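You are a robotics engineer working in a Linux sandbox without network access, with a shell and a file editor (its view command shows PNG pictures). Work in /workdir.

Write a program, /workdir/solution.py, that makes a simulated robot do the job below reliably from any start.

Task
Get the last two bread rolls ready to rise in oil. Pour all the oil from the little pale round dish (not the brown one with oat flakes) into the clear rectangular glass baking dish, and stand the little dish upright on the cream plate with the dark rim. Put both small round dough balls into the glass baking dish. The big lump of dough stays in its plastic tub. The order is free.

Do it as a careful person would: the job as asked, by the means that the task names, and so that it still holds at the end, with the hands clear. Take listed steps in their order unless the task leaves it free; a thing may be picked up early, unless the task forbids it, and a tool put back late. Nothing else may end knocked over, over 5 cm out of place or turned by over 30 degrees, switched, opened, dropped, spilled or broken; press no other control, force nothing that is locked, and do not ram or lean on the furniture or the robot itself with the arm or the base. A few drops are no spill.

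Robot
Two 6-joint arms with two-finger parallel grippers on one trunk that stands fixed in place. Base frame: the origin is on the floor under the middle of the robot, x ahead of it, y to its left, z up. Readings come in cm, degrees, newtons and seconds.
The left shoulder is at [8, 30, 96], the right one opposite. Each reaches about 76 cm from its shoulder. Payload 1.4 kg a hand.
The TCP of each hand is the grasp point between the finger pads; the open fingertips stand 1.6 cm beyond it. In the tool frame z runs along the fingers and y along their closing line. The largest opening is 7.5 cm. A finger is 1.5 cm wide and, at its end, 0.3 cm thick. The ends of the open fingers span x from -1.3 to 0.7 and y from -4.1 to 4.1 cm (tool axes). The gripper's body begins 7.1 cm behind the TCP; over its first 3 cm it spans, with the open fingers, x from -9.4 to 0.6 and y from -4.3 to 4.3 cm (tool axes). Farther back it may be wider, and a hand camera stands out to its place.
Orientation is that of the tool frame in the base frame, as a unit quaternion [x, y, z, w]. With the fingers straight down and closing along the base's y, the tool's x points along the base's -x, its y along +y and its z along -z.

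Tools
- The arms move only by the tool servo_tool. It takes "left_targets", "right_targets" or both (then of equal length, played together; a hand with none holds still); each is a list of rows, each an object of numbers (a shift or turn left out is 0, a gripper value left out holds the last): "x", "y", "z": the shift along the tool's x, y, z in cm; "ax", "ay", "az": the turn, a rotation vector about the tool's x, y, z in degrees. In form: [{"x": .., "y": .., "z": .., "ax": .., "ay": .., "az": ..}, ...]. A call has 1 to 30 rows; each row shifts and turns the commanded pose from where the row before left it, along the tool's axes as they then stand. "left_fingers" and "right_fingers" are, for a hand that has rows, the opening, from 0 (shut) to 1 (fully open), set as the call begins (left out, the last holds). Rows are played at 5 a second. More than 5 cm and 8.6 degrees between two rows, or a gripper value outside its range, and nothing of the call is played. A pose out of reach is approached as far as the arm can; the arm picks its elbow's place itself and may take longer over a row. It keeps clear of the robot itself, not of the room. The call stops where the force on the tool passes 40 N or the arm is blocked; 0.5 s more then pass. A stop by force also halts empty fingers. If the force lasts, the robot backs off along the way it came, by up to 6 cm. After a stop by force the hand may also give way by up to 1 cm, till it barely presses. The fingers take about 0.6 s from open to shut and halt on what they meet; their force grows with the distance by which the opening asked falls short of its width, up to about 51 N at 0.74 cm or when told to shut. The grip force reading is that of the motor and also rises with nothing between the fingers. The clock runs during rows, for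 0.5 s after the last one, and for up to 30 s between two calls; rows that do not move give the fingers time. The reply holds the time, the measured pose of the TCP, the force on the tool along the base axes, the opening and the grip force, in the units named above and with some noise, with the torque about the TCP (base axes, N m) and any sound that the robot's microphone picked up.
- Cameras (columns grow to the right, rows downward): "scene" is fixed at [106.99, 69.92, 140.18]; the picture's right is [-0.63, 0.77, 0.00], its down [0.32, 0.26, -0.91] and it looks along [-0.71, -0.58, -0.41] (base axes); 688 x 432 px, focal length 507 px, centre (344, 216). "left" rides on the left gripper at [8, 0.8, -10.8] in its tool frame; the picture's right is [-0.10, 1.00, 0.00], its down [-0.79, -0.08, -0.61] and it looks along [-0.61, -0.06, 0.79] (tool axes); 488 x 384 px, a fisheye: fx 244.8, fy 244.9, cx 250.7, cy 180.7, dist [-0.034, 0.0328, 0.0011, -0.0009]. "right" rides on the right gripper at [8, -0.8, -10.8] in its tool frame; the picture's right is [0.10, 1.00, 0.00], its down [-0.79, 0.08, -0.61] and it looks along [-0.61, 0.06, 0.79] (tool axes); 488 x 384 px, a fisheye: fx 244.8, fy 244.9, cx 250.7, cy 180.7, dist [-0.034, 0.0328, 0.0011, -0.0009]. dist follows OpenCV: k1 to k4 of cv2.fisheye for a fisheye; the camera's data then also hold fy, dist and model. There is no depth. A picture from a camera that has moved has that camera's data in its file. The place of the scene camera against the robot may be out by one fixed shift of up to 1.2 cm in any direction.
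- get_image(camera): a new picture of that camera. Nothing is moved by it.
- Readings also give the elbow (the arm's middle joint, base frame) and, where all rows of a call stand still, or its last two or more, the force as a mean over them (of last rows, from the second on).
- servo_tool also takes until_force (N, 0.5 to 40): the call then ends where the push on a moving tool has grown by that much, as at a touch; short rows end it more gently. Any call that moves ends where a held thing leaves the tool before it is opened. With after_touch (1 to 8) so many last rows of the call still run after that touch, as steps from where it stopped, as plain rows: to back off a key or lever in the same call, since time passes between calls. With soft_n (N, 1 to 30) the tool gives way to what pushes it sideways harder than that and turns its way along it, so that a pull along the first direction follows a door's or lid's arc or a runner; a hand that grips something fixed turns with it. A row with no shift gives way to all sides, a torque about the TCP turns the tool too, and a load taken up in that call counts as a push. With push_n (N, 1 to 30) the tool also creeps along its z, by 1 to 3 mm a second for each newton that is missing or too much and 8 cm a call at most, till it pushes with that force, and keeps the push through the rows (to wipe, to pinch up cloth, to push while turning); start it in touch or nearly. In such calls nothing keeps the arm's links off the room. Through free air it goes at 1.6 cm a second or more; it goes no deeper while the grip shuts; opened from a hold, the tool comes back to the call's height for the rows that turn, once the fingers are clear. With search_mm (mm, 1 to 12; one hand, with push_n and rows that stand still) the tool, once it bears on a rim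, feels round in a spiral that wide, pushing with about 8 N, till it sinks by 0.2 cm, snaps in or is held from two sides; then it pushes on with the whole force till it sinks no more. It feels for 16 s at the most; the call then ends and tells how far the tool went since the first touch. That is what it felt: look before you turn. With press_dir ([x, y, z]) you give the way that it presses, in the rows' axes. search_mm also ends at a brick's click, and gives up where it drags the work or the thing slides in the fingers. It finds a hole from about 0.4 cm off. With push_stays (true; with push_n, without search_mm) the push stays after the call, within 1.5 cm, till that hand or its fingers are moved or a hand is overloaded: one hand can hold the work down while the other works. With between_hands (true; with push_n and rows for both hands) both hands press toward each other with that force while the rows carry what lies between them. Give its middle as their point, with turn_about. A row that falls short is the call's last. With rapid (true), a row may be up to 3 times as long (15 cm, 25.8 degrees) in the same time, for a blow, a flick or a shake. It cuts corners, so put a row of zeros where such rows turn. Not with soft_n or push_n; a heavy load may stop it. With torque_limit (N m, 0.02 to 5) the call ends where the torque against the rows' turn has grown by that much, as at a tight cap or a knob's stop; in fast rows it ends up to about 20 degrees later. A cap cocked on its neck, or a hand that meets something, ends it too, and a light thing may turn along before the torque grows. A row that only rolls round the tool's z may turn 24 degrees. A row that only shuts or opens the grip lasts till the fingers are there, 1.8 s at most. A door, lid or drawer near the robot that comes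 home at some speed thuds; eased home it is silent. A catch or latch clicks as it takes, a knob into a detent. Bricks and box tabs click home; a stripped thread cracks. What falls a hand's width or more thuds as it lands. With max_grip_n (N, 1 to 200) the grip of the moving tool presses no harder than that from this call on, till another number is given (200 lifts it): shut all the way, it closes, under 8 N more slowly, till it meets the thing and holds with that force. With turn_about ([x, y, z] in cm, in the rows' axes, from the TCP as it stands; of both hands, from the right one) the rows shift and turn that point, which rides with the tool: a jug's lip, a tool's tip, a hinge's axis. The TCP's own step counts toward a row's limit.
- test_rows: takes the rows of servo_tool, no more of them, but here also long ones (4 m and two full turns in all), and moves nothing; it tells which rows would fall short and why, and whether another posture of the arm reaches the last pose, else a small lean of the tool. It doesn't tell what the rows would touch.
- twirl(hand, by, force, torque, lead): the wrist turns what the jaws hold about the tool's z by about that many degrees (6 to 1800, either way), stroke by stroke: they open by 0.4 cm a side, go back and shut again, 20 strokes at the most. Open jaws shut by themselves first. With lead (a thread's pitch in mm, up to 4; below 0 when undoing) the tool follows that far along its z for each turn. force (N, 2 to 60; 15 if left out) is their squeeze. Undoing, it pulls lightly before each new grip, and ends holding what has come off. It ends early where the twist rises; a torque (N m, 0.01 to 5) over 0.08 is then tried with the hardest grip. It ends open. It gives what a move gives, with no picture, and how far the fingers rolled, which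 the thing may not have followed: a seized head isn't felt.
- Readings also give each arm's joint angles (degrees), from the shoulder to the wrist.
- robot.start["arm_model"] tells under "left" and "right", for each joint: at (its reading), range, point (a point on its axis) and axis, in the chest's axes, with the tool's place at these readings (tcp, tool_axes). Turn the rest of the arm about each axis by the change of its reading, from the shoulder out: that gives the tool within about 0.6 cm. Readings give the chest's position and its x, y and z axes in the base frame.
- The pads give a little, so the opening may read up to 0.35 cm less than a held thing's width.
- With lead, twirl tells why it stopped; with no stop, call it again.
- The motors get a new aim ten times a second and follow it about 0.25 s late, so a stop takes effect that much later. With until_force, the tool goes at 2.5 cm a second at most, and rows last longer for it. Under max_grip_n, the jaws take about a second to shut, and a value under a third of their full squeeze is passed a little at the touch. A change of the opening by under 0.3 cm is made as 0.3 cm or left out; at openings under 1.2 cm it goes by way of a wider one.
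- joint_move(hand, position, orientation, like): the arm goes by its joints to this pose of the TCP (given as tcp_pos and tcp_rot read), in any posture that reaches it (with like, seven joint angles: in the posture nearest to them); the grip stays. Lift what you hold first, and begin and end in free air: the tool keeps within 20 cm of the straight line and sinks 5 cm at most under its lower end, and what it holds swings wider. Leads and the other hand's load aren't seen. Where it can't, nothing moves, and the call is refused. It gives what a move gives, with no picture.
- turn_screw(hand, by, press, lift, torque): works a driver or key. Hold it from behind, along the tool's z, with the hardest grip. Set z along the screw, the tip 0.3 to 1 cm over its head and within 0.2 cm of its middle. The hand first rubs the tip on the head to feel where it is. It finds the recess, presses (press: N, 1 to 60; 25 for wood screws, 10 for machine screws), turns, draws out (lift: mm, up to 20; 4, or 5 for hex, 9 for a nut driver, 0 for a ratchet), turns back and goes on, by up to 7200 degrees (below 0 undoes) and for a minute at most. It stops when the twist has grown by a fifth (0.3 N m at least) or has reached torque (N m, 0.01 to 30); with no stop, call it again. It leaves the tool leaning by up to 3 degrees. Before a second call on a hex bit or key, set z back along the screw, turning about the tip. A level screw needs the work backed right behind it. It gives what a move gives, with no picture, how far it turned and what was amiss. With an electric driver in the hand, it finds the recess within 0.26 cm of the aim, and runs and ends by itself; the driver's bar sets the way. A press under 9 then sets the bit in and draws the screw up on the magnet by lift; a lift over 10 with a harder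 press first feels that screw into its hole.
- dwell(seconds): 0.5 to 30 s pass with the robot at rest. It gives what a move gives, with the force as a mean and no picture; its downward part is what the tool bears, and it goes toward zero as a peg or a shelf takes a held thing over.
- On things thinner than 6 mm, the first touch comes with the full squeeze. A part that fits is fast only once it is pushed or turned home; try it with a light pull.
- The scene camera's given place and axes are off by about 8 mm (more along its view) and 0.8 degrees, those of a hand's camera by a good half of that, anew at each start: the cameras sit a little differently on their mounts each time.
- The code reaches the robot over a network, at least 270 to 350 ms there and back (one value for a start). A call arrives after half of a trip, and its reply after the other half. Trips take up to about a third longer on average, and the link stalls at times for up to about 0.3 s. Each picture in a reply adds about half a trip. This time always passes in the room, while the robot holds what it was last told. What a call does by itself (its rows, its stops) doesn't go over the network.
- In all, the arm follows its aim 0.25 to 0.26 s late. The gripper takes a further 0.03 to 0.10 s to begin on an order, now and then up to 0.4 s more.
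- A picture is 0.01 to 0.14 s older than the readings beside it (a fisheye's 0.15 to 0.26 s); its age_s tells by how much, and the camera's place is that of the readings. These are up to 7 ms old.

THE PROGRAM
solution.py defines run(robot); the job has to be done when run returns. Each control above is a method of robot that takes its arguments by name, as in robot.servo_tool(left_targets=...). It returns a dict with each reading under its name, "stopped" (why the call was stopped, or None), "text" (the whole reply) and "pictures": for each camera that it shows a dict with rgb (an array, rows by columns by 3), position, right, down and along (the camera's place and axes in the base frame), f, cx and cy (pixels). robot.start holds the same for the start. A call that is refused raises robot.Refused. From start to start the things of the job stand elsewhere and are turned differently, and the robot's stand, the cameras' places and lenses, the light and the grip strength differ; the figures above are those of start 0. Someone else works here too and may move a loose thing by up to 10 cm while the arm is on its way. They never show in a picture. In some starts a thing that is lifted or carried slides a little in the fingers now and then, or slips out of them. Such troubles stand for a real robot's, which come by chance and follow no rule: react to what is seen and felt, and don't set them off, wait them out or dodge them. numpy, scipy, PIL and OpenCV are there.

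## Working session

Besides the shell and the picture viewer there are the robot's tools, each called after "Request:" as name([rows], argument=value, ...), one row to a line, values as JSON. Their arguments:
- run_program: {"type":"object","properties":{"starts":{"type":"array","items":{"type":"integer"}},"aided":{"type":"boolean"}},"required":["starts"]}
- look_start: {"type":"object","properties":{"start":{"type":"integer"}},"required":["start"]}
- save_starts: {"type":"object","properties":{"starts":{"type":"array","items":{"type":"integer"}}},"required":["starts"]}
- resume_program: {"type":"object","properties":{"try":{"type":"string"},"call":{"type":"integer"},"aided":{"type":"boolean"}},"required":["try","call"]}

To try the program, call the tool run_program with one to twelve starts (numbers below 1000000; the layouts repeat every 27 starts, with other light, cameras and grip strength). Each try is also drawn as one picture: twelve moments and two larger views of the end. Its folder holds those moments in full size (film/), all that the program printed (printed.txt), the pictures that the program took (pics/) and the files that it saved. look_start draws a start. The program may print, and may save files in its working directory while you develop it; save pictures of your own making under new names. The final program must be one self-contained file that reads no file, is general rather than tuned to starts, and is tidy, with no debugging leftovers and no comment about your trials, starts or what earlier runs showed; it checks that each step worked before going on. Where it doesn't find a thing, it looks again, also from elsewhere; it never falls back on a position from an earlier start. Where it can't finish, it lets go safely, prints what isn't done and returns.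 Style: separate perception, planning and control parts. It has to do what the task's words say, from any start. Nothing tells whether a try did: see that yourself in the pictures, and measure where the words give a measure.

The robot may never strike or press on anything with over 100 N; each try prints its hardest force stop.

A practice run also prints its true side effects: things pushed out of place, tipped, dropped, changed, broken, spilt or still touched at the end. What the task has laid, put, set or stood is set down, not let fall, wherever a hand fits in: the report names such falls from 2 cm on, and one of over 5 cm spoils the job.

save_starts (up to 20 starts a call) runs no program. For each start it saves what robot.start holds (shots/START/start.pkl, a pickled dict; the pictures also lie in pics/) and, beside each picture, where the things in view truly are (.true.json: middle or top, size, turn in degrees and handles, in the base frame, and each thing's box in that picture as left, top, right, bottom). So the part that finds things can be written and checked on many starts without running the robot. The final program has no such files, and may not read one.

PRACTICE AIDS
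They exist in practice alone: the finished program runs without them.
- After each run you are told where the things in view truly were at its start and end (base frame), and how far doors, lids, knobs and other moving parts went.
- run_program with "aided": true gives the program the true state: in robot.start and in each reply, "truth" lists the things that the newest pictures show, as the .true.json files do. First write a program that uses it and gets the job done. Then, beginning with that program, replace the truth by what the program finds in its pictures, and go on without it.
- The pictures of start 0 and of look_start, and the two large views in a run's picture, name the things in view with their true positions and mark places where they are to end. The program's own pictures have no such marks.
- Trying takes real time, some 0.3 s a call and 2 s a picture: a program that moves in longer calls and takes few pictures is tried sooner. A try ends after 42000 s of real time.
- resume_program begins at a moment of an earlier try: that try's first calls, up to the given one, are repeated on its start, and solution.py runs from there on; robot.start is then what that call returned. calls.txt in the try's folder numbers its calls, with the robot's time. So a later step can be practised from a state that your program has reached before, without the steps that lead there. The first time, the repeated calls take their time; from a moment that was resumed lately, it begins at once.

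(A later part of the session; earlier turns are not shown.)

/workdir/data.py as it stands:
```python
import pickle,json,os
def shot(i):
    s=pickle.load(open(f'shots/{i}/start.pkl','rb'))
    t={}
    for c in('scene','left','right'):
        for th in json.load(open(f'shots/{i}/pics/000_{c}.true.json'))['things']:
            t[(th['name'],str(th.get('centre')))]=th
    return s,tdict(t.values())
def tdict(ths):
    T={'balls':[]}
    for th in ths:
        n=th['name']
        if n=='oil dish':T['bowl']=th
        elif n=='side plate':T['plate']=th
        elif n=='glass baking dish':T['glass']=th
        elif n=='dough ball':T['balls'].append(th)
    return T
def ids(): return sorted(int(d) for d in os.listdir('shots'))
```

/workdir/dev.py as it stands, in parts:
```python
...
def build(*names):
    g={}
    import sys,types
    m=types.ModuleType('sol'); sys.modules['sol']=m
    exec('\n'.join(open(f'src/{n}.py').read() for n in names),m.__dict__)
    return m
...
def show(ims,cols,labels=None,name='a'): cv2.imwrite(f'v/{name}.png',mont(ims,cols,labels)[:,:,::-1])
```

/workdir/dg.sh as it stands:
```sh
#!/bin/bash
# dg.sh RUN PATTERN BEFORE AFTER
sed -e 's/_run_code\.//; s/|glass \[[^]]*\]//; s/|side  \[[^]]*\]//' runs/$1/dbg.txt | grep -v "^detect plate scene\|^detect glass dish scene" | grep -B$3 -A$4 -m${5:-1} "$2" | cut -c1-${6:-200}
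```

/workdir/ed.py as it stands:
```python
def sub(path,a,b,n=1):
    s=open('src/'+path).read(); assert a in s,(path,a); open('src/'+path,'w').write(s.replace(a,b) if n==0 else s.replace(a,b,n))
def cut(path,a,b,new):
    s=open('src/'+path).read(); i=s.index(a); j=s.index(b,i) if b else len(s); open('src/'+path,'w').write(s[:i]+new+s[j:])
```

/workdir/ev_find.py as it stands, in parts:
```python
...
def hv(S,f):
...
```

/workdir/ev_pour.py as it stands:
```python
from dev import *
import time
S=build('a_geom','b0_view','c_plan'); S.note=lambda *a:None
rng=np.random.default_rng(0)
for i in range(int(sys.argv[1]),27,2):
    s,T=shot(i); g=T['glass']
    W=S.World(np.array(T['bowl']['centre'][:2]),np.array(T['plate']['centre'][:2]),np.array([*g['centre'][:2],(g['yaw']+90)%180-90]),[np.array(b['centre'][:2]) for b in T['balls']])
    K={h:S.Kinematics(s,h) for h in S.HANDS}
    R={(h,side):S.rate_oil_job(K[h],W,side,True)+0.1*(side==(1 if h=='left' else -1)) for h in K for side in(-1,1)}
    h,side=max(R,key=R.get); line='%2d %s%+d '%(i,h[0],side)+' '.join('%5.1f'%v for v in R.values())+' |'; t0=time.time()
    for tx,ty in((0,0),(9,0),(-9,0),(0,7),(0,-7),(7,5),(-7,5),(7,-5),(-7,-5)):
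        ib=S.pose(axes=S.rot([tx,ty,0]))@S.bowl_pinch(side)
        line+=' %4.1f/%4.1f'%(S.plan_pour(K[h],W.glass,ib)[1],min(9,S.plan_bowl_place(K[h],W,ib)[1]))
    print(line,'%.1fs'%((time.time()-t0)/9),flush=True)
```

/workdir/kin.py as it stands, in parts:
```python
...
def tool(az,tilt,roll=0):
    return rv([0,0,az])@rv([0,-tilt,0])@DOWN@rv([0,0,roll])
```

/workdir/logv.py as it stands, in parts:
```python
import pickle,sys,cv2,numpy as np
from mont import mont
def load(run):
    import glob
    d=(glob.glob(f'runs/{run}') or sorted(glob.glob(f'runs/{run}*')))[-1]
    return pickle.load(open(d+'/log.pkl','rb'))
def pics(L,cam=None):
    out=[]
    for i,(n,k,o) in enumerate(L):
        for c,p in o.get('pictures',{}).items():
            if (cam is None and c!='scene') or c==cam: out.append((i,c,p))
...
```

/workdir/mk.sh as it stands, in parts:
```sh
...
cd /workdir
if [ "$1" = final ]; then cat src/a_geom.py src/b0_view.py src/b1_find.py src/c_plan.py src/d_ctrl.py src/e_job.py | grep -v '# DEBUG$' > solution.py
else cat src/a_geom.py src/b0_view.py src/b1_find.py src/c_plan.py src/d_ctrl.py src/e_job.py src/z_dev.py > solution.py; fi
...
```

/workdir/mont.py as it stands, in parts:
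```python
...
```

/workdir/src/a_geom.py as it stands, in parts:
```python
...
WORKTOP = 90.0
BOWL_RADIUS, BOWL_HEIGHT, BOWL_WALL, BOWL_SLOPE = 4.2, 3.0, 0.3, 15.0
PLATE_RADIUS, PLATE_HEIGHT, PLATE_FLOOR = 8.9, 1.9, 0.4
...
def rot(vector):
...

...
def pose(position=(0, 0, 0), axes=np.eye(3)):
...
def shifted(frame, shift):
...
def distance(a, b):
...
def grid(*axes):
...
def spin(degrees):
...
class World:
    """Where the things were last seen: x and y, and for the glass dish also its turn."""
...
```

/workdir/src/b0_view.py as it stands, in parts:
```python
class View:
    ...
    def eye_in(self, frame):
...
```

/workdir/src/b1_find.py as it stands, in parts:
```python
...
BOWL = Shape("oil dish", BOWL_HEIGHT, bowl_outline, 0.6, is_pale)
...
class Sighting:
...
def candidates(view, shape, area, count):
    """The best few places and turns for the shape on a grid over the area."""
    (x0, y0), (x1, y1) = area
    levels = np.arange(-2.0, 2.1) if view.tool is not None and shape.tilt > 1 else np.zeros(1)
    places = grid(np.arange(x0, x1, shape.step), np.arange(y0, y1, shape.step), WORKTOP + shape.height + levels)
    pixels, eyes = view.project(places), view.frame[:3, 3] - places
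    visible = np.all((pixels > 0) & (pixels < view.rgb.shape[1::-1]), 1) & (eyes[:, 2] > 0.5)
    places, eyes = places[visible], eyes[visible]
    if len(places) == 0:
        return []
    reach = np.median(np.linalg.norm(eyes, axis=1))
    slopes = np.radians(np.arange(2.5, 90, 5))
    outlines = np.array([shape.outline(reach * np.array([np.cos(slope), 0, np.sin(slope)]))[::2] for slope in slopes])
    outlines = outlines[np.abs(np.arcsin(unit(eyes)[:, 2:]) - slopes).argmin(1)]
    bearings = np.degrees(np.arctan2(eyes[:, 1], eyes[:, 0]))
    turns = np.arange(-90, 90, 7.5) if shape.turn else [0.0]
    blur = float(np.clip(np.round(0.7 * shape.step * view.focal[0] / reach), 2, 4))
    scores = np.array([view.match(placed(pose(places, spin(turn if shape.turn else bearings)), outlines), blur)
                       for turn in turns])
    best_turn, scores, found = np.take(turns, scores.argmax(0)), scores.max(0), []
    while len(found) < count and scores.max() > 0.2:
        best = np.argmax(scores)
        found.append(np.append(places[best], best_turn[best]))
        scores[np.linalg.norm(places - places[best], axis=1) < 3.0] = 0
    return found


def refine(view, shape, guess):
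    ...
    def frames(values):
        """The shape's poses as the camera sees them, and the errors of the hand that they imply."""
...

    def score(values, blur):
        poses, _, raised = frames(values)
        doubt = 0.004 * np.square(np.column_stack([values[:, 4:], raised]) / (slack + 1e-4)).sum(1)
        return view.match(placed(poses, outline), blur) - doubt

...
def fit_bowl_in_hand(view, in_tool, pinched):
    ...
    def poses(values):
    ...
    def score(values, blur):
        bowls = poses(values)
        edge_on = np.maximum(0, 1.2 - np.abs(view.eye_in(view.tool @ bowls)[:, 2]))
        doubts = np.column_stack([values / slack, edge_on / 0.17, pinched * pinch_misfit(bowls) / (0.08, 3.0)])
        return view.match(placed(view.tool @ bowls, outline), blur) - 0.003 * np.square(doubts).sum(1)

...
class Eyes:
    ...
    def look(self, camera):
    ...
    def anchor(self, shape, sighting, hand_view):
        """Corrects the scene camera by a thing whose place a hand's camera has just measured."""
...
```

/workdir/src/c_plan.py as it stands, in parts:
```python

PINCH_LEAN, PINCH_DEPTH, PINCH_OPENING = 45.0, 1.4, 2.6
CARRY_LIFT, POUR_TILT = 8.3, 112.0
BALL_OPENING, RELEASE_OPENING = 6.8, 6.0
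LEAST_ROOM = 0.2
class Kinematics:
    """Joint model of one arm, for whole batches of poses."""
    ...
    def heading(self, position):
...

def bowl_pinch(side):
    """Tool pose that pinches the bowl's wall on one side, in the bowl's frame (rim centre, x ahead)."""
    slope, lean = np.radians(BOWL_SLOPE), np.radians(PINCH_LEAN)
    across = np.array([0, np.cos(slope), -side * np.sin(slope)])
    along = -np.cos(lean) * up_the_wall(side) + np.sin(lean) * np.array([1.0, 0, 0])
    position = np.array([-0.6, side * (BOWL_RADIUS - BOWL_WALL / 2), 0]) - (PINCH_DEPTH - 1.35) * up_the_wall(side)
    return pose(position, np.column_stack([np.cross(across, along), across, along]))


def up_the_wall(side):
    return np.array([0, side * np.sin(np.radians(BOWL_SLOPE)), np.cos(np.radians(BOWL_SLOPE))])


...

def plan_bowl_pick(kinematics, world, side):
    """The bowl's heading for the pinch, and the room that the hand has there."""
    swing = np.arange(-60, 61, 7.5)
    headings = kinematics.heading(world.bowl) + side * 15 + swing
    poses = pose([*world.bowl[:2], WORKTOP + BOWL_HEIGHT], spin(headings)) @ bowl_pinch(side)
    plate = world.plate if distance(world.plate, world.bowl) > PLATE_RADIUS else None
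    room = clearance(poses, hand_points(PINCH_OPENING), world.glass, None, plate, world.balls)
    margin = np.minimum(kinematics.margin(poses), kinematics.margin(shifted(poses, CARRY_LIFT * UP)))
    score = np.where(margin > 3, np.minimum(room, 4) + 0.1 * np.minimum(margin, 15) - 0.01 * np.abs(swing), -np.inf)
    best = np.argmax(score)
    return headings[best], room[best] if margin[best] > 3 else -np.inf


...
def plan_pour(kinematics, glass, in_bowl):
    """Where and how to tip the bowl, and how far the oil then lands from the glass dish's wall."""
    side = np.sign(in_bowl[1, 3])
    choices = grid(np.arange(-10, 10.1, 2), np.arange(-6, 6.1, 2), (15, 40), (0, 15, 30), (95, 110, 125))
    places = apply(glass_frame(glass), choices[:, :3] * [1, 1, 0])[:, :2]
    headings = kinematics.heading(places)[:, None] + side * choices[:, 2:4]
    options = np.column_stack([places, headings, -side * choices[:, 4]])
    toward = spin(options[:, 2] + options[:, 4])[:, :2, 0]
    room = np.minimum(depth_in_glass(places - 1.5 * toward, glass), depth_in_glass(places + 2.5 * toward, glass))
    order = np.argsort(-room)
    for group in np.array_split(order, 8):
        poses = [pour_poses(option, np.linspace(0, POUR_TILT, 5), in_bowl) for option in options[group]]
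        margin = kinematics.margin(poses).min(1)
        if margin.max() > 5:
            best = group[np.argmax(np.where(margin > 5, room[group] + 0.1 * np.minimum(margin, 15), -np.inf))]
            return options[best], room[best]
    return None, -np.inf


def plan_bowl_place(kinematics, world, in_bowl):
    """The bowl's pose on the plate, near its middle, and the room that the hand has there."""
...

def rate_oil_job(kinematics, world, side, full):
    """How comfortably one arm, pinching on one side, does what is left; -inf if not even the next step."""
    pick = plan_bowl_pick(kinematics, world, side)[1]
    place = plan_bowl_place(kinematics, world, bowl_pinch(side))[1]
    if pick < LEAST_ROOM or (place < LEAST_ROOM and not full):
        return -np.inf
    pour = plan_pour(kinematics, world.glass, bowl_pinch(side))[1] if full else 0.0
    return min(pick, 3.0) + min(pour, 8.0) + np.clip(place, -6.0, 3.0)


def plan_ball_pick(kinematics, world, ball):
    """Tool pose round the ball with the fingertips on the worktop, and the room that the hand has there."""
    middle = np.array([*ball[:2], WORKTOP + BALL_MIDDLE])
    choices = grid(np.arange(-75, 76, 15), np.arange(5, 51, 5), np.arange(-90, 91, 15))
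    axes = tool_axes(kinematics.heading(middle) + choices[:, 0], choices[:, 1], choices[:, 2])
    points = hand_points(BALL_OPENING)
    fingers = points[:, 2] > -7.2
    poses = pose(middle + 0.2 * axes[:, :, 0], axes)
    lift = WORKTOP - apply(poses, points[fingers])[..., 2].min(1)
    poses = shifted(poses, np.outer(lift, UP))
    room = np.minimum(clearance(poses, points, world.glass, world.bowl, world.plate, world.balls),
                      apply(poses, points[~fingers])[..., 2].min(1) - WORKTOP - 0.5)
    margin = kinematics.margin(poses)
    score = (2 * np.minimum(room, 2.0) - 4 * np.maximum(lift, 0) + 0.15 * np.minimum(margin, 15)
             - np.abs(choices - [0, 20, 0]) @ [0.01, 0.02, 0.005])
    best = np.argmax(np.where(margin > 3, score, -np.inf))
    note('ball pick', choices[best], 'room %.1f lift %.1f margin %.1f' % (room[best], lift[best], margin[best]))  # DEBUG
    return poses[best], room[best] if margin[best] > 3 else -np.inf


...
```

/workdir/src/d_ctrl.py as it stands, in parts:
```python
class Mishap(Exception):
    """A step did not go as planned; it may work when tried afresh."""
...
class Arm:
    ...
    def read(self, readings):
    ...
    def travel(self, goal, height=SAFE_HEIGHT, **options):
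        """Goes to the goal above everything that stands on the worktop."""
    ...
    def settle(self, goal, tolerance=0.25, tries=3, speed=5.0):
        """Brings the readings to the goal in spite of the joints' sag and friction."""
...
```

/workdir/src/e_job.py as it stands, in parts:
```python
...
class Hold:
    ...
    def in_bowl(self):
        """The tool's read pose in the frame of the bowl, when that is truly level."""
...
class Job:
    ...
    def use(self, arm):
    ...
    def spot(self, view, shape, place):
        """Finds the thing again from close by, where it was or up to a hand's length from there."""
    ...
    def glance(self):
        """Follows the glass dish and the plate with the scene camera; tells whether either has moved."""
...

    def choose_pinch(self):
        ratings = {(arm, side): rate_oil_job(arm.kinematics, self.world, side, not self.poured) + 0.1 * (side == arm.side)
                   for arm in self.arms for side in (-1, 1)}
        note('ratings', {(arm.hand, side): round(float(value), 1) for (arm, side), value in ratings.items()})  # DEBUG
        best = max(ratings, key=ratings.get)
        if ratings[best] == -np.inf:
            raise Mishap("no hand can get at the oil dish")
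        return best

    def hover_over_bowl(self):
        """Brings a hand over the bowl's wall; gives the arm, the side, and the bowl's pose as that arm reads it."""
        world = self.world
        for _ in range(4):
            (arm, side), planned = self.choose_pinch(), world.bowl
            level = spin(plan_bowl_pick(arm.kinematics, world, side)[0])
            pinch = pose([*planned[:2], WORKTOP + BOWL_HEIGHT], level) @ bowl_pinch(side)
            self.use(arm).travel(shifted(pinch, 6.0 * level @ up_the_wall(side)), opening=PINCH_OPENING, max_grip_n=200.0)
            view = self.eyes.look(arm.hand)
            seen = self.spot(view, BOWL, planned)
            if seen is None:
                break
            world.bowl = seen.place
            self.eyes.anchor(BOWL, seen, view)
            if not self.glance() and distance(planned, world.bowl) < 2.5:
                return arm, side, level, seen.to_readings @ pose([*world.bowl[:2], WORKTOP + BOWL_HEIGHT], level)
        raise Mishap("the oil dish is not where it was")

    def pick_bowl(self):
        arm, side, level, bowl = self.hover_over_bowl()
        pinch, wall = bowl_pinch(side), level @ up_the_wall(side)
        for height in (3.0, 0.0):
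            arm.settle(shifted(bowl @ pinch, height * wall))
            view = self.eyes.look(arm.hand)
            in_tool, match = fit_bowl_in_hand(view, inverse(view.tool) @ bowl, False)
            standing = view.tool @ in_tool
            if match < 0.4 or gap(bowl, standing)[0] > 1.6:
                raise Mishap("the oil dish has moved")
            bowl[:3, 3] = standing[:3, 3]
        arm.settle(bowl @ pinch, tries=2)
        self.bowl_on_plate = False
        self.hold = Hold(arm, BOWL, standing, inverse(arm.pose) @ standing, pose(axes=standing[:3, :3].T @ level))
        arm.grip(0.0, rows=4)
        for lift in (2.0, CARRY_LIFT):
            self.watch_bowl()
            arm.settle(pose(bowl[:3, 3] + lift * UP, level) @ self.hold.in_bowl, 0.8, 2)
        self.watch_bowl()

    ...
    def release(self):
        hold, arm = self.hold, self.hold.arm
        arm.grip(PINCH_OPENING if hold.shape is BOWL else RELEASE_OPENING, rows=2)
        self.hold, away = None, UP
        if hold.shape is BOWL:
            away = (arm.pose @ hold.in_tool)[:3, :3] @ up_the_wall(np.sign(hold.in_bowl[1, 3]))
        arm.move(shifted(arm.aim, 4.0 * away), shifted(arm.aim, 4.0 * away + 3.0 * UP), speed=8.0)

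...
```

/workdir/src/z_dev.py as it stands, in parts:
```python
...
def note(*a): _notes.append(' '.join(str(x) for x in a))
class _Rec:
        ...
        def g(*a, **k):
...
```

```bash
cd /workdir && python - <<'E'
from ed import *
sub('a_geom.py','4.2, 3.0, 0.3, 15.0','4.2, 3.0, 0.3, 13.0')
sub('c_plan.py','45.0, 1.4, 2.6','45.0, 1.6, 2.6')
sub('c_plan.py','''    choices = grid(np.arange(-10, 10.1, 2), np.arange(-6, 6.1, 2), (15, 40), (0, 15, 30), (95, 110, 125))
''','''    choices = np.array([(x, y, *style) for x, y in grid(np.arange(-10, 10.1, 2), np.arange(-6, 6.1, 2))
                        for style in POUR_STYLES])
''')
sub('c_plan.py','BALL_OPENING, RELEASE','''# The bowl's heading before and after tipping, and the way in which it tips, in degrees.
POUR_STYLES = [(10, -30, 65), (10, -30, 80), (15, -15, 80), (15, 0, 95), (30, -15, 95), (40, 0, 95), (15, 15, 110),
               (30, 0, 110), (40, 15, 110), (45, 0, 125), (45, 15, 125), (30, 30, 125), (50, 30, 125)]
BALL_OPENING, RELEASE''')
cut('c_plan.py','def rate_oil_job','def plan_ball_pick','''def rate_oil_job(kinematics, world, side, full):
    """How comfortably one arm, pinching on one side, does what is left; -inf if not even the next step."""
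    def rooms(grip):
        pour = plan_pour(kinematics, world.glass, grip)[1] if full else 0.0
        return np.array([pour, plan_bowl_place(kinematics, world, grip)[1]])

    pick = plan_bowl_pick(kinematics, world, side)[1]
    if pick < LEAST_ROOM:
        return -np.inf
    straight = rooms(bowl_pinch(side))
    if straight[0 if full else 1] < LEAST_ROOM:
        return -np.inf
    askew = rooms(pose(axes=rot([5 * side, 3, 0])) @ bowl_pinch(side))
    return min(pick, 3.0) + np.clip(straight, -6, (8, 3)).sum() + 0.1 * np.clip(askew, -6, (8, 3)).sum()


''')
E
sed -i 's/for tx,ty in((0,0).*/for tx,ty in((0,0),(5,0),(-5,0),(0,4),(0,-4),(5,3),(-5,3),(9,0),(-9,0)):/' ev_pour.py
time (python ev_pour.py 0 > /tmp/a.txt & python ev_pour.py 1 > /tmp/b.txt; wait); cat /tmp/a.txt /tmp/b.txt | sort -n
```

```text
 0 l+1  15.1  15.2  -inf  -inf |  9.2/ 3.9  9.2/ 4.5  9.2/ 4.4  9.2/ 4.1  9.2/ 4.7  9.2/ 4.7  9.2/ 4.4  9.2/ 5.1  9.2/ 4.3 0.1s
 1 l+1  15.1  15.2   9.9   9.7 |  9.0/ 4.5  9.0/ 4.3  9.0/ 4.1  8.8/ 4.6  9.0/ 4.4  9.0/ 4.5  9.0/ 4.1  9.0/ 4.9  9.0/ 4.2 0.1s
 2 l+1  15.1  15.2  -inf  -inf |  9.3/ 7.5  9.3/ 8.0  9.3/ 7.0  9.3/ 7.6  9.3/ 7.5  9.3/ 8.1  9.3/ 7.1  9.3/ 8.5  9.3/ 6.3 0.1s
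 3 l+1  15.1  15.2  15.2  15.1 |  9.0/ 4.1  9.0/ 4.0  9.0/ 4.5  9.0/ 4.2  9.0/ 4.0  9.0/ 4.2  9.0/ 4.5  8.9/ 4.6  9.0/ 4.3 0.1s
 4 r-1  11.0  14.3  15.2  15.1 |  9.2/ 9.0  9.2/ 9.0  9.2/ 9.0  8.8/ 9.0  9.6/ 9.0  9.0/ 9.0  8.8/ 9.0  9.6/ 9.0  7.8/ 9.0 0.1s
 5 l+1  15.1  15.2  11.9  11.8 |  8.8/ 5.3  8.8/ 5.6  8.8/ 4.8  8.7/ 5.5  8.8/ 5.2  8.8/ 5.8  8.8/ 5.1  8.8/ 5.8  8.8/ 4.3 0.1s
 6 l+1  15.1  15.2  13.5  13.8 |  9.0/ 4.0  9.0/ 4.3  9.0/ 4.2  8.9/ 4.3  9.0/ 3.9  9.0/ 3.9  9.0/ 4.2  9.0/ 3.8  9.0/ 4.0 0.1s
 7 r-1  10.7  14.3  15.2  15.1 |  9.7/ 9.0  9.7/ 9.0  9.2/ 9.0  8.7/ 9.0  9.7/ 9.0  9.2/ 9.0  8.7/ 9.0  9.7/ 9.0  9.2/ 9.0 0.1s
 8 l+1  15.1  15.2  12.9  12.8 |  9.0/ 4.3  9.0/ 4.2  9.0/ 4.7  9.0/ 4.4  9.0/ 4.2  9.0/ 4.3  9.0/ 4.7  9.0/ 4.7  9.0/ 4.0 0.1s
 9 l+1  15.1  15.2  13.3  13.7 |  9.0/ 4.0  9.0/ 4.6  9.0/ 4.2  9.0/ 4.1  9.0/ 4.7  9.0/ 3.9  9.0/ 4.2  9.0/ 4.2  9.0/ 4.3 0.1s
10 r-1   5.2   5.3  15.2  15.1 |  9.3/ 9.0  9.3/ 9.0  8.7/ 9.0  8.0/ 9.0  9.8/ 9.0  8.7/ 9.0  8.0/ 9.0  9.7/ 9.0  8.7/ 9.0 0.1s
11 l+1  15.1  15.2  12.9  13.0 |  8.9/ 4.1  8.9/ 4.3  8.9/ 4.6  8.8/ 4.3  8.9/ 4.0  8.9/ 3.8  8.9/ 4.6  8.9/ 3.9  8.9/ 3.9 0.1s
12 r-1  10.6  14.3  15.1  15.0 |  8.8/ 9.0  8.8/ 9.0  8.0/ 9.0  8.0/ 9.0  9.1/ 9.0  9.1/ 9.0  6.8/ 9.0  9.6/ 9.0  8.0/ 9.0 0.1s
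13 r-1  10.6  14.3  15.1  15.0 |  8.8/ 9.0  8.8/ 9.0  8.0/ 9.0  8.0/ 9.0  9.1/ 9.0  9.1/ 9.0  6.8/ 9.0  9.6/ 9.0  8.0/ 9.0 0.1s
14 l+1  15.1  15.2  -inf  -inf |  9.2/ 4.2  9.2/ 4.7  9.2/ 4.6  8.9/ 4.3  9.2/ 4.1  9.2/ 4.9  9.2/ 4.6  9.2/ 5.3  9.2/ 4.0 0.1s
15 r-1  10.6  14.3  15.1  15.0 |  8.8/ 9.0  8.8/ 9.0  8.0/ 9.0  8.0/ 9.0  9.1/ 9.0  9.1/ 9.0  6.8/ 9.0  9.6/ 9.0  8.0/ 9.0 0.1s
16 l+1  15.1  15.2  -inf  -inf |  9.1/ 7.9  9.1/ 8.4  9.1/ 7.2  8.9/ 8.0  9.1/ 7.7  9.1/ 8.5  9.1/ 7.4  9.1/ 8.9  9.1/ 6.8 0.1s
17 l-1  -inf  -inf  -inf  -inf |  9.0/-inf  9.3/-inf  9.0/-inf  9.0/-inf  9.0/-inf  9.3/-inf  9.0/-inf  9.3/-inf  9.0/-inf 0.1s
18 r-1   5.2   3.7  13.1  13.1 |  7.1/ 9.0  7.9/ 9.0  5.9/-inf  5.1/-inf  7.9/ 9.0  7.3/ 7.6  5.1/-inf  9.0/ 9.0  5.9/-inf 0.2s
19 r-1   4.5   4.0  15.2  15.1 |  8.9/ 9.0  9.2/ 9.0  8.7/ 8.9  8.8/ 9.0  9.2/ 9.0  9.0/ 9.0  8.7/ 8.9  9.3/ 9.0  8.7/ 8.8 0.1s
20 l+1  15.1  15.2  13.7  13.9 |  8.9/ 5.5  8.9/ 5.6  8.9/ 4.7  8.8/ 5.3  8.9/ 5.1  8.9/ 4.9  8.9/ 5.7  8.8/ 5.6  8.9/ 4.1 0.1s
21 l+1  15.1  15.2   9.9   9.7 |  9.0/ 4.5  9.0/ 4.3  9.0/ 4.1  8.8/ 4.6  9.0/ 4.4  9.0/ 4.5  9.0/ 4.1  9.0/ 4.9  9.0/ 4.2 0.1s
22 l+1  15.1  15.2  13.7  13.9 |  8.9/ 6.8  8.9/ 7.0  8.9/ 6.0  8.9/ 6.2  8.9/ 6.5  8.9/ 6.3  8.9/ 7.0  8.9/ 7.1  8.9/ 5.5 0.1s
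23 l+1  15.1  15.2   9.8  10.0 |  9.0/ 4.2  9.0/ 4.1  9.0/ 4.7  8.8/ 4.4  9.0/ 4.1  9.0/ 4.3  9.0/ 4.6  8.9/ 4.7  9.0/ 4.0 0.1s
24 l+1  15.1  15.2   9.9   9.7 |  9.0/ 4.5  9.0/ 4.3  9.0/ 4.1  8.8/ 4.6  9.0/ 4.4  9.0/ 4.5  9.0/ 4.1  9.0/ 4.9  9.0/ 4.1 0.1s
25 l-1  15.1  14.1  12.9  13.0 |  9.5/ 3.7  9.5/ 3.8  9.5/ 3.2  9.5/ 3.0  9.5/ 4.1  9.5/ 3.5  9.5/ 2.9  9.5/ 4.2  9.5/ 4.6 0.1s
26 l+1  15.1  15.2  11.5  11.7 |  9.0/ 4.8  9.0/ 4.5  9.0/ 4.3  8.8/ 4.0  9.0/ 4.7  9.0/ 4.0  9.0/ 4.3  8.9/ 4.4  9.0/ 4.2 0.1s
real	0m26.360s
user	0m50.013s
sys	0m0.170s
```

```bash
cd /workdir && cat > t11.py <<'E'
from dev import *
S=build('a_geom','b0_view','c_plan'); S.note=lambda *a:None
for i in(17,18):
  s,T=shot(i); g=T['glass']
  W=S.World(np.array(T['bowl']['centre'][:2]),np.array(T['plate']['centre'][:2]),np.array([*g['centre'][:2],(g['yaw']+90)%180-90]),[np.array(b['centre'][:2]) for b in T['balls']])
  print(W)
  K={h:S.Kinematics(s,h) for h in S.HANDS}
  for lean in(45,47,50,53,56):
   for slope in(13,15):
    S.PINCH_LEAN=lean; S.BOWL_SLOPE=slope; line='%d %d'%(lean,slope)
    for h in K:
        for side in(-1,1):
            a=S.plan_bowl_pick(K[h],W,side)[1]; b=S.plan_pour(K[h],W.glass,S.bowl_pinch(side))[1]; c=S.plan_bowl_place(K[h],W,S.bowl_pinch(side))
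            line+=' |%s%+d %4.1f %4.1f %4.1f'%(h[0],side,min(a,9),b,min(c[1],9))
    print(line)
for i in range(40):
  s,T=shot(i); print(i,np.round(T['bowl']['centre'][:2]),np.round(T['plate']['centre'][:2]),np.round(T['glass']['centre'][:2]),T['glass']['yaw'],end=' | ' if i%2==0 else '\n')
E
python t11.py
```

```text
World(bowl=array([ 53.9, -15.5]), plate=array([ 72., -10.]), glass=array([63.8, 17.9, -8. ]), loose_balls=[array([70.9, 36.1]), array([58. , 35.9])], laid_balls=[])
45 13 |l-1 -inf  9.0 -inf |l+1 -inf  8.9 -inf |r-1  9.0 -inf  9.0 |r+1  9.0 -inf  9.0
45 15 |l-1 -inf  9.3 -inf |l+1 -inf  9.1 -inf |r-1  9.0  4.1  9.0 |r+1  9.0  4.0  9.0
47 13 |l-1 -inf  9.0 -inf |l+1 -inf  8.9 -inf |r-1  9.0  4.1  9.0 |r+1  9.0  4.2  9.0
47 15 |l-1 -inf  9.3 -inf |l+1 -inf  9.1 -inf |r-1  9.0  4.1  9.0 |r+1  9.0  4.2  9.0
50 13 |l-1  8.8  9.0 -inf |l+1  6.9  8.9 -inf |r-1  9.0  4.6  9.0 |r+1  9.0  5.0  9.0
50 15 |l-1  8.7  9.3 -inf |l+1  6.9  9.1 -inf |r-1  9.0  4.6  9.0 |r+1  9.0  5.0  9.0
53 13 |l-1  9.0  9.3 -inf |l+1  6.2  9.1 -inf |r-1  9.0  6.1  9.0 |r+1  9.0  6.0  9.0
53 15 |l-1  9.0  9.3 -inf |l+1  5.7  9.1 -inf |r-1  9.0  6.1  9.0 |r+1  9.0  6.2  9.0
56 13 |l-1  9.0  9.3 -inf |l+1  5.7  9.1 -inf |r-1  9.0  6.6  9.0 |r+1  9.0  7.0  9.0
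56 15 |l-1  9.0  9.3 -inf |l+1  5.7  9.1 -inf |r-1  9.0  6.6  9.0 |r+1  9.0  7.0  9.0
World(bowl=array([50. , -6.6]), plate=array([ 72., -10.]), glass=array([62.1, 13.1,  2. ]), loose_balls=[array([70.9, 36.1]), array([58. , 35.9])], laid_balls=[])
45 13 |l-1  4.8  9.4 -inf |l+1  1.4  8.7 -inf |r-1  9.0  7.1  9.0 |r+1  4.1  7.2  6.9
45 15 |l-1  5.0  9.7 -inf |l+1  1.9  8.7 -inf |r-1  9.0  7.9  9.0 |r+1  4.1  7.5  6.7
47 13 |l-1  4.7  9.4 -inf |l+1  1.5  8.7 -inf |r-1  9.0  7.9  9.0 |r+1  4.1  7.5  6.3
47 15 |l-1  4.8  9.7 -inf |l+1  2.1  8.9 -inf |r-1  9.0  7.9  9.0 |r+1  4.1  7.5  6.7
50 13 |l-1  4.5  9.7 -inf |l+1  2.3  8.7 -inf |r-1  9.0  9.0  9.0 |r+1  4.0  9.2  6.2
50 15 |l-1  4.6  9.8 -inf |l+1  2.3  8.9 -inf |r-1  9.0  9.0  9.0 |r+1  4.0  9.2  6.0
53 13 |l-1  4.2  9.7 -inf |l+1  2.4  8.9 -inf |r-1  9.0  9.0  9.0 |r+1  4.0  9.2  6.1
53 15 |l-1  4.4  9.8 -inf |l+1  2.4  8.9 -inf |r-1  9.0  9.0  9.0 |r+1  4.0  9.2  6.0
56 13 |l-1  4.0  9.8 -inf |l+1  2.3  8.9 -inf |r-1  9.0  9.0  9.0 |r+1  4.0  9.5  6.3
56 15 |l-1  4.1  9.8 -inf |l+1  2.3  8.9 -inf |r-1  9.0  9.4  9.0 |r+1  4.0  9.5  6.1
0 [36.  9.] [57.  5.] [51. 30.] 0.0 | 1 [ 46. -11.] [62.  0.] [56. 25.] 0.0
2 [47.  1.] [62.  0.] [54. 29.] 175.0 | 3 [ 36. -14.] [57. -5.] [46. 20.] 177.0
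4 [ 39. -15.] [ 62. -10.] [53. 16.] 2.0 | 5 [46. -1.] [62.  0.] [52. 26.] -166.0
6 [ 43. -11.] [62. -5.] [53. 20.] -6.0 | 7 [ 40. -11.] [ 62. -10.] [52. 15.] 178.0
8 [ 40. -11.] [57.  0.] [51. 25.] 0.0 | 9 [41. -5.] [57.  0.] [50. 24.] 179.0
10 [ 51. -11.] [ 67. -15.] [56. 12.] 173.0 | 11 [ 40. -11.] [62. -5.] [56. 20.] 0.0
12 [ 42. -10.] [ 62. -10.] [56. 15.] 0.0 | 13 [ 43. -11.] [ 62. -10.] [56. 15.] 0.0
14 [44.  4.] [62.  5.] [56. 30.] 0.0 | 15 [ 41. -11.] [ 62. -10.] [56. 15.] 0.0
16 [46. -1.] [62.  0.] [53. 29.] -180.0 | 17 [ 54. -16.] [ 72. -10.] [64. 18.] 172.0
18 [50. -7.] [ 72. -10.] [62. 13.] -178.0 | 19 [ 42. -18.] [ 62. -20.] [51.  3.] -1.0
20 [ 40. -14.] [62. -5.] [53. 22.] -175.0 | 21 [42. -3.] [62.  0.] [56. 25.] 0.0
22 [44. -7.] [62. -5.] [50. 23.] 4.0 | 23 [45. -2.] [62.  0.] [55. 25.] 2.0
24 [46. -8.] [62.  0.] [56. 25.] 0.0 | 25 [45.  1.] [62. -5.] [56. 20.] 0.0
26 [42. -6.] [62.  0.] [53. 24.] 2.0 | 27 [36.  9.] [57.  5.] [51. 30.] 0.0
28 [ 46. -11.] [62.  0.] [56. 25.] 0.0 | 29 [47.  1.] [62.  0.] [54. 29.] 175.0
30 [ 36. -14.] [57. -5.] [46. 20.] 177.0 | 31 [ 39. -15.] [ 62. -10.] [53. 16.] 2.0
32 [46. -1.] [62.  0.] [52. 26.] -166.0 | 33 [ 43. -11.] [62. -5.] [53. 20.] -6.0
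34 [ 40. -11.] [ 62. -10.] [52. 15.] 178.0 | 35 [ 40. -11.] [57.  0.] [51. 25.] 0.0
36 [41. -5.] [57.  0.] [50. 24.] 179.0 | 37 [ 51. -11.] [ 67. -15.] [56. 12.] 173.0
38 [ 40. -11.] [62. -5.] [56. 20.] 0.0 | 39 [ 42. -10.] [ 62. -10.] [56. 15.] 0.0
```

```bash
cd /workdir && python - <<'E'
from ed import *
sub('c_plan.py','PINCH_LEAN, PINCH_DEPTH, PINCH_OPENING = 45.0, 1.6, 2.6','PINCH_LEANS, PINCH_DEPTH, PINCH_OPENING = (45.0, 52.0), 1.6, 2.6')
sub('c_plan.py','def bowl_pinch(side):','def bowl_pinch(side, lean):')
sub('c_plan.py','np.radians(BOWL_SLOPE), np.radians(PINCH_LEAN)','np.radians(BOWL_SLOPE), np.radians(lean)')
sub('c_plan.py','def up_the_wall(side):','def side_of(pinch):\n    return np.sign(pinch[1, 3])\n\n\ndef up_the_wall(side):')
sub('c_plan.py','def plan_bowl_pick(kinematics, world, side):','def plan_bowl_pick(kinematics, world, pinch):')
sub('c_plan.py','kinematics.heading(world.bowl) + side * 15 + swing','kinematics.heading(world.bowl) + side_of(pinch) * 15 + swing')
sub('c_plan.py','spin(headings)) @ bowl_pinch(side)','spin(headings)) @ pinch')
sub('c_plan.py','side = np.sign(in_bowl[1, 3])','side = side_of(in_bowl)',0)
sub('c_plan.py','np.arange(-10, 10.1, 2), np.arange(-6, 6.1, 2))','np.arange(-11, 11.1, 2), np.arange(-6, 6.1, 2))')
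cut('c_plan.py','def rate_oil_job','def plan_ball_pick','''def rate_oil_job(kinematics, world, pinch, full):
    """How comfortably one arm with this pinch does what is left; -inf if not even the next step."""
    def rooms(grip):
        pour = plan_pour(kinematics, world.glass, grip)[1] if full else 0.0
        return np.array([pour, plan_bowl_place(kinematics, world, grip)[1]])

    pick = plan_bowl_pick(kinematics, world, pinch)[1]
    if pick < LEAST_ROOM:
        return -np.inf
    straight = rooms(pinch)
    if straight[0 if full else 1] < LEAST_ROOM:
        return -np.inf
    askew = rooms(pose(axes=rot([5 * side_of(pinch), 3, 0])) @ pinch)
    return min(pick, 3.0) + np.clip(straight, -6, (8, 3)).sum() + 0.1 * np.clip(askew, -6, (8, 3)).sum()


''')
cut('e_job.py','    def choose_pinch','        for height in (3.0','''    def choose_pinch(self):
        options = list(itertools.product(self.arms, (-1, 1), PINCH_LEANS))
        ratings = [rate_oil_job(arm.kinematics, self.world, bowl_pinch(side, lean), not self.poured)
                   + 0.1 * (side == arm.side) - 0.25 * lean for arm, side, lean in options]
        note('ratings', {'%s%+d/%d' % (arm.hand[0], side, lean): round(float(value) + 11.25, 1) for (arm, side, lean), value in zip(options, ratings)})  # DEBUG
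        if max(ratings) == -np.inf:
            raise Mishap("no hand can get at the oil dish")
        arm, side, lean = options[np.argmax(ratings)]
        return arm, bowl_pinch(side, lean)

    def hover_over_bowl(self):
        """Brings a hand over the bowl's wall; gives the arm, its pinch, the bowl's axes, and its pose as read."""
        world = self.world
        for _ in range(4):
            (arm, pinch), planned = self.choose_pinch(), world.bowl
            level = spin(plan_bowl_pick(arm.kinematics, world, pinch)[0])
            hover = pose([*planned[:2], WORKTOP + BOWL_HEIGHT], level) @ shifted(pinch, 6.0 * up_the_wall(side_of(pinch)))
            self.use(arm).travel(hover, opening=PINCH_OPENING, max_grip_n=200.0)
            view = self.eyes.look(arm.hand)
            seen = self.spot(view, BOWL, planned)
            if seen is None:
                break
            world.bowl = seen.place
            self.eyes.anchor(BOWL, seen, view)
            if not self.glance() and distance(planned, world.bowl) < 2.5:
                return arm, pinch, level, seen.to_readings @ pose([*world.bowl[:2], WORKTOP + BOWL_HEIGHT], level)
        raise Mishap("the oil dish is not where it was")

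    def pick_bowl(self):
        arm, pinch, level, bowl = self.hover_over_bowl()
''')
sub('e_job.py','arm.settle(shifted(bowl @ pinch, height * wall))','arm.settle(bowl @ shifted(pinch, height * up_the_wall(side_of(pinch))))')
sub('e_job.py','up_the_wall(np.sign(hold.in_bowl[1, 3]))','up_the_wall(side_of(hold.in_bowl))')
sub('b1_find.py','edge_on = np.maximum(0, 1.2 - np.abs(view.eye_in(view.tool @ bowls)[:, 2]))','edge_on = np.maximum(0, min(1.2, over_rim(in_tool)) - over_rim(bowls))')
sub('b1_find.py','''    def score(values, blur):
        bowls = poses(values)''','''    def over_rim(bowls):
        return np.abs(view.eye_in(view.tool @ bowls)[..., 2])

    def score(values, blur):
        bowls = poses(values)''')
sub('b1_find.py',"if view.tool is not None and shape.tilt > 1 else np.zeros(1)","if view.tool is not None else np.zeros(1)")
E
./dg.sh 014_start5 "hover_over_ball" 0 200 1 190 | grep -v "^detect\|PIC.*scene" | sed -n 1,95p
```

```text
ball pick [ 0. 20.  0.] room 2.2 lift -0.0 margin 38.5
  left t=146.7 aim [ 47.72  46.69 100.14] lag [-0.37 -0.14  0.41] [0.1 0.2 0.1] open 6.80 F [-5.7, -3.2, -3.1] 
PIC #72 left do_balls.pick_ball.hover_over_ball dough [48.0, 45.9, 91.5]|dough [60.9, 46.1, 91.5]|oil d [61.9, 0.0, 91.9]
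  left t=150.0 aim [48.09 46.39 95.72] lag [-0.24  0.09 -0.33] [-0.   0.9 -0. ] open 6.80 F [5.8, 2.1, 1.7] 
  left t=151.3 aim [47.96 46.17 96.45] lag [-0.17  0.23 -0.72] [-0.2  1.4 -0.3] open 6.80 F [1.8, 0.9, -0.9] 
PIC #76 left do_balls.pick_ball dough [48.0, 45.9, 91.5]|dough [60.9, 46.1, 91.5]|oil d [61.9, 0.0, 91.9]
  left t=154.1 aim [47.98 45.66 93.47] lag [-0.03  0.19 -0.18] [-0.4  0.9  0. ] open 6.80 F [3.9, 2.2, 1.6] 
  left t=155.7 aim [47.84 45.7  92.87] lag [-0.1   0.13 -0.27] [-0.2  0.3  0.2] open 6.80 F [0.1, 0.2, -0.3] 
  left t=157.1 aim [47.9  45.77 92.27] lag [-0.1   0.03  0.26] [-0.  -0.4  0.2] open 6.80 F [0.6, 0.3, 1.3] 
  left t=158.7 aim [47.91 45.86 91.67] lag [-0.2   0.01  0.51] [ 0.1 -0.5  0.2] open 6.80 F [-4.2, -1.3, -0.7] 
  left t=160.2 aim [48.01 45.89 91.07] lag [-0.26  0.    0.78] [ 0.1 -0.3  0.2] open 6.80 F [-3.3, -1.2, 1.4] 
  left t=161.7 aim [48.06 45.89 90.47] lag [-0.28 -0.07  1.35] [ 0.2 -0.1  0. ] open 6.80 F [-0.4, 0.0, 4.9] 
  left t=163.3 aim [48.06 45.89 91.82] lag [-0.17 -0.    0.24] [ 0.3 -0.2  0.1] open 6.80 F [-3.9, -1.5, -0.6] 
PIC #84 left do_balls.pick_ball dough [48.0, 45.9, 91.5]|dough [60.9, 46.1, 91.5]|oil d [61.9, 0.0, 91.9]
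  left t=167.1 aim [48.06 45.89 91.82] lag [-0.17  0.04  0.25] [ 0.1 -0.2  0.1] open 4.00 F [-4.9, -0.8, -1.0] 
PIC #86 left do_balls.pick_ball dough [48.0, 45.9, 91.6]|dough [60.9, 46.1, 91.5]|oil d [61.9, 0.0, 91.9]
  left t=169.3 aim [48.06 45.89 93.82] lag [-0.17 -0.02 -1.67] [ 0.2 -0.1  0. ] open 3.35 F [2.7, 0.8, 0.5] stopped in row 3 (left hand): the held thing left the tool; the commanded pose is 
MISHAP stopped in row 3 (left hand): the held thing left the tool; the commanded pose is now the measured one
PIC #89 left recover.watch_ball dough [48.0, 45.9, 91.6]|dough [60.9, 46.1, 91.5]|oil d [61.9, 0.0, 91.9]
dough in fingers 23.554386 76.99564
PIC #90 left do_balls.lay_ball_in_glass.watch_ball dough [48.0, 45.9, 91.6]|dough [60.9, 46.1, 91.5]|oil d [61.9, 0.0, 91.9]
dough in fingers 22.405462 76.87247
ball place [44.85 23.99 92.25] room 3.2 lift 0.0 margin 42.8 tipped 0
  left t=177.4 aim [ 44.67  24.02 100.56] lag [ 0.2   0.1  -0.34] [0.1 0.7 0.1] open 3.35 F [9.1, -1.1, 3.0] 
PIC #93 left do_balls.lay_ball_in_glass.watch_ball dough [45.0, 24.2, 99.6]|dough [60.9, 46.1, 91.5]|oil d [61.9, 0.0, 91.9]
dough in fingers 23.626602 77.67087
  left t=181.8 aim [44.46 23.92 93.2 ] lag [-0.03  0.04 -0.22] [-0.1  0.6 -0. ] open 3.35 F [2.0, 0.1, 0.0] 
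PIC #95 left do_balls.lay_ball_in_glass.watch_ball dough [44.5, 24.0, 92.4]|dough [60.9, 46.1, 91.5]|oil d [61.9, 0.0, 91.9]
dough in fingers 22.740202 78.20654
  left t=183.8 aim [44.46 23.92 93.2 ] lag [-0.04  0.05 -0.22] [0.1 0.6 0. ] open 6.05 F [2.8, 0.3, 0.6] 
  left t=186.2 aim [ 44.46  23.92 100.2 ] lag [-0.02  0.04 -0.24] [-0.   0.4  0. ] open 6.05 F [-3.1, 0.3, -2.7] 
PIC #98 left do_balls.lay_ball_in_glass dough [44.5, 24.0, 92.1]|dough [60.9, 46.1, 91.5]|oil d [61.9, 0.0, 91.9]
  left t=193.4 aim [ 52.03  43.62 109.  ] lag [ 0.04  0.02 -0.38] [-0.1  0.7 -0.5] open 7.50 F [-5.7, -2.8, -5.4] 
PIC #103 left do_balls.search.look_down_on dough [44.5, 24.0, 92.1]|dough [60.9, 46.1, 91.5]|oil d [61.9, 0.0, 91.9]
ball pick [-45.  45.   0.] room 1.6 lift -0.2 margin 33.4
  left t=198.4 aim [60.42 46.53 99.91] lag [ 0.02 -0.11  0.06] [0.1 0.  0.3] open 6.80 F [1.2, 1.0, -0.3] 
PIC #106 left do_balls.pick_ball.hover_over_ball dough [44.5, 24.0, 92.1]|dough [60.9, 46.1, 91.5]|oil d [61.9, 0.0, 91.9]
  left t=202.0 aim [59.72 46.67 96.21] lag [-0.17 -0.31 -0.54] [-0.1  1.1  0.1] open 6.80 F [-11.0, -5.3, -5.0] 
  left t=203.2 aim [59.91 46.87 96.8 ] lag [ 0.1  -0.28 -0.23] [ 0.1  0.5 -0.2] open 6.80 F [10.0, 6.1, 3.7] 
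PIC #110 left do_balls.pick_ball dough [44.5, 24.0, 92.1]|dough [60.9, 46.1, 91.5]|oil d [61.9, 0.0, 91.9]
  left t=206.4 aim [59.61 46.94 92.88] lag [ 0.05 -0.35 -0.63] [-0.3  0.8 -0.2] open 6.80 F [12.1, 6.3, 2.5] 
  left t=208.0 aim [59.67 47.   92.28] lag [ 0.14 -0.24 -0.46] [-0.4  0.7 -0.2] open 6.80 F [11.5, 5.2, 1.5] 
  left t=209.5 aim [59.57 46.89 91.68] lag [ 0.18 -0.21 -0.04] [-0.4  0.  -0.2] open 6.80 F [7.4, 3.3, 2.7] 
  left t=211.0 aim [59.53 46.87 91.08] lag [ 0.22 -0.16  0.49] [-0.7 -0.7 -0.3] open 6.80 F [3.0, 1.6, 1.7] 
  left t=212.5 aim [59.5  46.81 90.48] lag [ 0.29 -0.26  1.04] [-0.9 -1.5 -0.3] open 6.80 F [4.1, 2.7, 4.3] 
  left t=214.2 aim [59.5  46.81 91.52] lag [ 0.06 -0.21  0.41] [-0.6 -0.6 -0.3] open 6.80 F [-9.0, -4.4, -3.7] 
PIC #117 left do_balls.pick_ball dough [44.5, 24.0, 92.1]|dough [60.9, 46.1, 91.5]|oil d [61.9, 0.0, 91.9]
  left t=217.9 aim [59.5  46.81 91.52] lag [-0.03 -0.12  0.38] [-0.3 -0.3 -0.1] open 4.33 F [-5.5, -3.2, -0.7] 
PIC #119 left do_balls.pick_ball dough [44.5, 24.0, 92.1]|dough [61.0, 46.1, 91.5]|oil d [61.9, 0.0, 91.9]
  left t=221.2 aim [59.5  46.81 93.52] lag [-0.16 -0.09 -0.14] [-0.5  0.4  0.2] open 3.55 F [-5.4, -3.3, -2.0] 
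PIC #121 left do_balls.lay_ball_in_glass.watch_ball dough [44.5, 24.0, 92.1]|dough [61.2, 45.9, 92.3]|oil d [61.9, 0.0, 91.9]
dough in fingers 20.41417 74.061844
ball place [54.34 26.81 92.25] room 3.7 lift 0.1 margin 41.4 tipped 20
  left t=224.1 aim [ 54.1   26.83 100.63] lag [ 5.17 19.84 -4.07] [ -5.2 -18.4 -24.1] open 3.45 F [0.6, 0.1, 0.0] stopped in row 5 (left hand): the held thing left the tool; the commanded po
MISHAP stopped in row 5 (left hand): the held thing left the tool; the commanded pose is now the measured one
PIC #124 left recover.watch_ball dough [44.5, 24.0, 92.1]|dough [58.8, 48.6, 91.6]|oil d [61.9, 0.0, 91.9]
dough in fingers 3.2127857 -82.65684
MISHAP the dough ball has slipped out
  left t=231.0 aim [ 28.  46. 112.] lag [ 0.4  -0.08 -0.15] [-0.2 -0.2 -0.2] open 3.45 F [2.4, 0.9, 2.0] 
  left t=236.6 aim [ 42.97  26.87 112.  ] lag [-0.05 -0.01  0.05] [ 0.1 -0.3 -0.3] open 7.45 F [-6.8, 0.8, -7.7] 
PIC #129 left do_balls.count_balls.look_down_on dough [44.5, 24.0, 92.1]|dough [58.8, 48.6, 91.6]|oil d [61.9, 0.0, 91.9]
  left t=243.8 aim [ 50.23  45.61 109.  ] lag [ 0.04 -0.37  0.23] [ 0.3 -0.4 -0.9] open 7.45 F [-6.2, -2.2, -4.6] 
PIC #134 left do_balls.search.look_down_on dough [44.5, 24.0, 92.1]|dough [58.8, 48.6, 91.6]|oil d [61.9, 0.0, 91.9]
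ball pick [ 0. 30.  0.] room 2.1 lift -0.1 margin 29.1
  left t=248.0 aim [ 58.31  49.04 100.09] lag [ 0.01 -0.3  -0.12] [-0.   0.2 -0.3] open 6.85 F [-9.4, -2.6, -3.5] 
PIC #137 left do_balls.pick_ball.hover_over_ball dough [44.5, 24.0, 92.1]|dough [58.8, 48.6, 91.6]|oil d [61.9, 0.0, 91.9]
  left t=251.4 aim [58.06 48.75 97.09] lag [ 0.06 -0.06  0.56] [ 0.4 -0.6 -0.2] open 6.85 F [-0.3, 0.1, 0.7] 
  left t=252.7 aim [58.01 48.52 96.41] lag [-0.04  0.02 -0.12] [ 0.1  0.2 -0.4] open 6.85 F [10.7, 4.7, 2.0] 
PIC #141 left do_balls.pick_ball dough [44.5, 24.0, 92.1]|dough [58.8, 48.6, 91.6]|oil d [61.9, 0.0, 91.9]
  left t=255.4 aim [58.13 48.25 93.59] lag [ 0.01  0.14 -0.66] [-0.3  1.1 -0.2] open 6.85 F [6.1, 2.7, 1.2] 
  left t=256.8 aim [58.07 48.14 92.99] lag [-0.01  0.06 -0.93] [-0.4  1.2 -0.2] open 6.85 F [7.6, 3.9, 1.5] 
  left t=258.3 aim [58.09 48.21 92.39] lag [-0.01  0.04 -0.38] [-0.3  0.6 -0.2] open 6.85 F [6.2, 2.5, 2.4] 
  left t=259.8 aim [58.1  48.23 91.79] lag [-0.05  0.03  0.19] [-0.1 -0.1 -0.2] open 6.85 F [-1.6, -0.5, 0.9] 
  left t=261.5 aim [58.13 48.24 91.19] lag [0.01 0.07 0.67] [ 0.2 -0.8 -0.2] open 6.85 F [-14.3, -3.7, -2.1] 
  left t=262.9 aim [58.08 48.21 90.59] lag [0.08 0.08 1.26] [ 0.6 -1.2 -0.1] open 6.85 F [-3.3, -1.3, 1.3] 
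  left t=264.7 aim [58.08 48.21 91.85] lag [-0.04  0.07  0.48] [ 0.4 -0.6 -0.1] open 6.85 F [-13.0, -4.5, -2.3] 
PIC #149 left do_balls.pick_ball dough [44.5, 24.0, 92.1]|dough [58.8, 48.6, 91.6]|oil d [61.9, 0.0, 91.9]
  left t=267.9 aim [58.08 48.21 91.85] lag [-0.01  0.04  0.52] [ 0.4 -0.6 -0.1] open 4.78 F [-5.8, -2.6, 0.2] 
PIC #151 left do_balls.pick_ball dough [44.5, 24.0, 92.1]|dough [58.8, 48.7, 91.6]|oil d [61.9, 0.0, 91.9]
  left t=270.7 aim [58.08 48.21 93.85] lag [-0.16 -0.04  0.02] [ 0.1  0.1 -0. ] open 4.38 F [-7.2, -3.4, -3.5] 
PIC #153 left do_balls.lay_ball_in_glass.watch_ball dough [44.5, 24.0, 92.1]|dough [58.6, 48.7, 93.0]|oil d [61.9, 0.0, 91.9]
dough in fingers 22.725904 77.35333
ball place [54.38 26.75 92.25] room 3.7 lift 0.0 margin 41.2 tipped 5
  left t=276.4 aim [ 54.19  26.76 100.86] lag [-0.11  0.09 -0.74] [-0.2  1.1 -0.1] open 4.38 F [3.5, 0.0, 0.1] 
PIC #156 left do_balls.lay_ball_in_glass.watch_ball dough [44.5, 24.0, 92.1]|dough [54.9, 27.1, 99.1]|oil d [61.9, 0.0, 91.9]
dough in fingers 24.994158 79.09993
  left t=280.6 aim [54.31 26.68 93.91] lag [-0.15 -0.07 -0.64] [ 0.   1.3 -0.2] open 4.38 F [7.5, -0.2, 0.4] 
PIC #158 left do_balls.lay_ball_in_glass.watch_ball dough [44.5, 24.0, 92.1]|dough [54.9, 26.9, 92.3]|oil d [61.9, 0.0, 91.9]
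dough in fingers 22.900526 77.72706
  left t=282.7 aim [54.31 26.68 93.91] lag [-0.16 -0.07 -0.65] [ 0.   1.3 -0.2] open 5.97 F [3.1, -0.5, -0.7] 
  left t=285.2 aim [ 54.31  26.68 100.91] lag [-0.12 -0.01  0.26] [-0.  -0.3 -0.2] open 5.97 F [-9.1, 0.7, -4.5] 
PIC #161 left do_balls.lay_ball_in_glass dough [44.5, 24.0, 92.1]|dough [54.7, 26.9, 92.1]|oil d [61.9, 0.0, 91.9]
  left t=290.5 aim [ 28.  46. 112.] lag [ 0.24  0.08 -0.04] [0.1 0.2 0.2] open 5.97 F [1.6, -1.0, -0.6] 
cpu 24
```

```bash
cd /workdir && cat > t12.py <<'E'
from ev_find import *
ims=[];lab=[]
for run in sys.argv[1:]:
    F=list(frames(run,None,['left','right']))
    for k,f in enumerate(F):
        if f['tag'].endswith('watch_ball') and F[k-1]['tag']=='do_balls.pick_ball':
            row=''
            for g in F[k-2:k+1]:
                V=hv(S,g); ims.append(cv2.resize(V.rgb[70:230,160:350],None,fx=1.1,fy=1.1,interpolation=cv2.INTER_CUBIC)); 
                b=min(g['T']['balls'],key=lambda b:S.distance(b['centre'],V.tool[:3,3]))
                op=g['read'][g['cam']+'_gripper_width']
                lab.append('%s #%d %.1f'%(run[9:],g['i'],op))
                row+=' | op %.2f z %.1f tcpz %.1f'%(op,b['centre'][2],V.tool[2,3])
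            print(run,f['i'],b['size'],'tilt %.0f'%np.degrees(np.arccos(-V.tool[2,2])),row)
show(ims,9,lab)
E
python t12.py 014_start5 014_start3 014_start8 014_start11 014_start17 014_start22
```

```text
Traceback (most recent call last):
  File "/workdir/t12.py", line 14, in <module>
    print(run,f['i'],b['size'],'tilt %.0f'%np.degrees(np.arccos(-V.tool[2,2])),row)
                     ~^^^^^^^^
KeyError: 'size'
```

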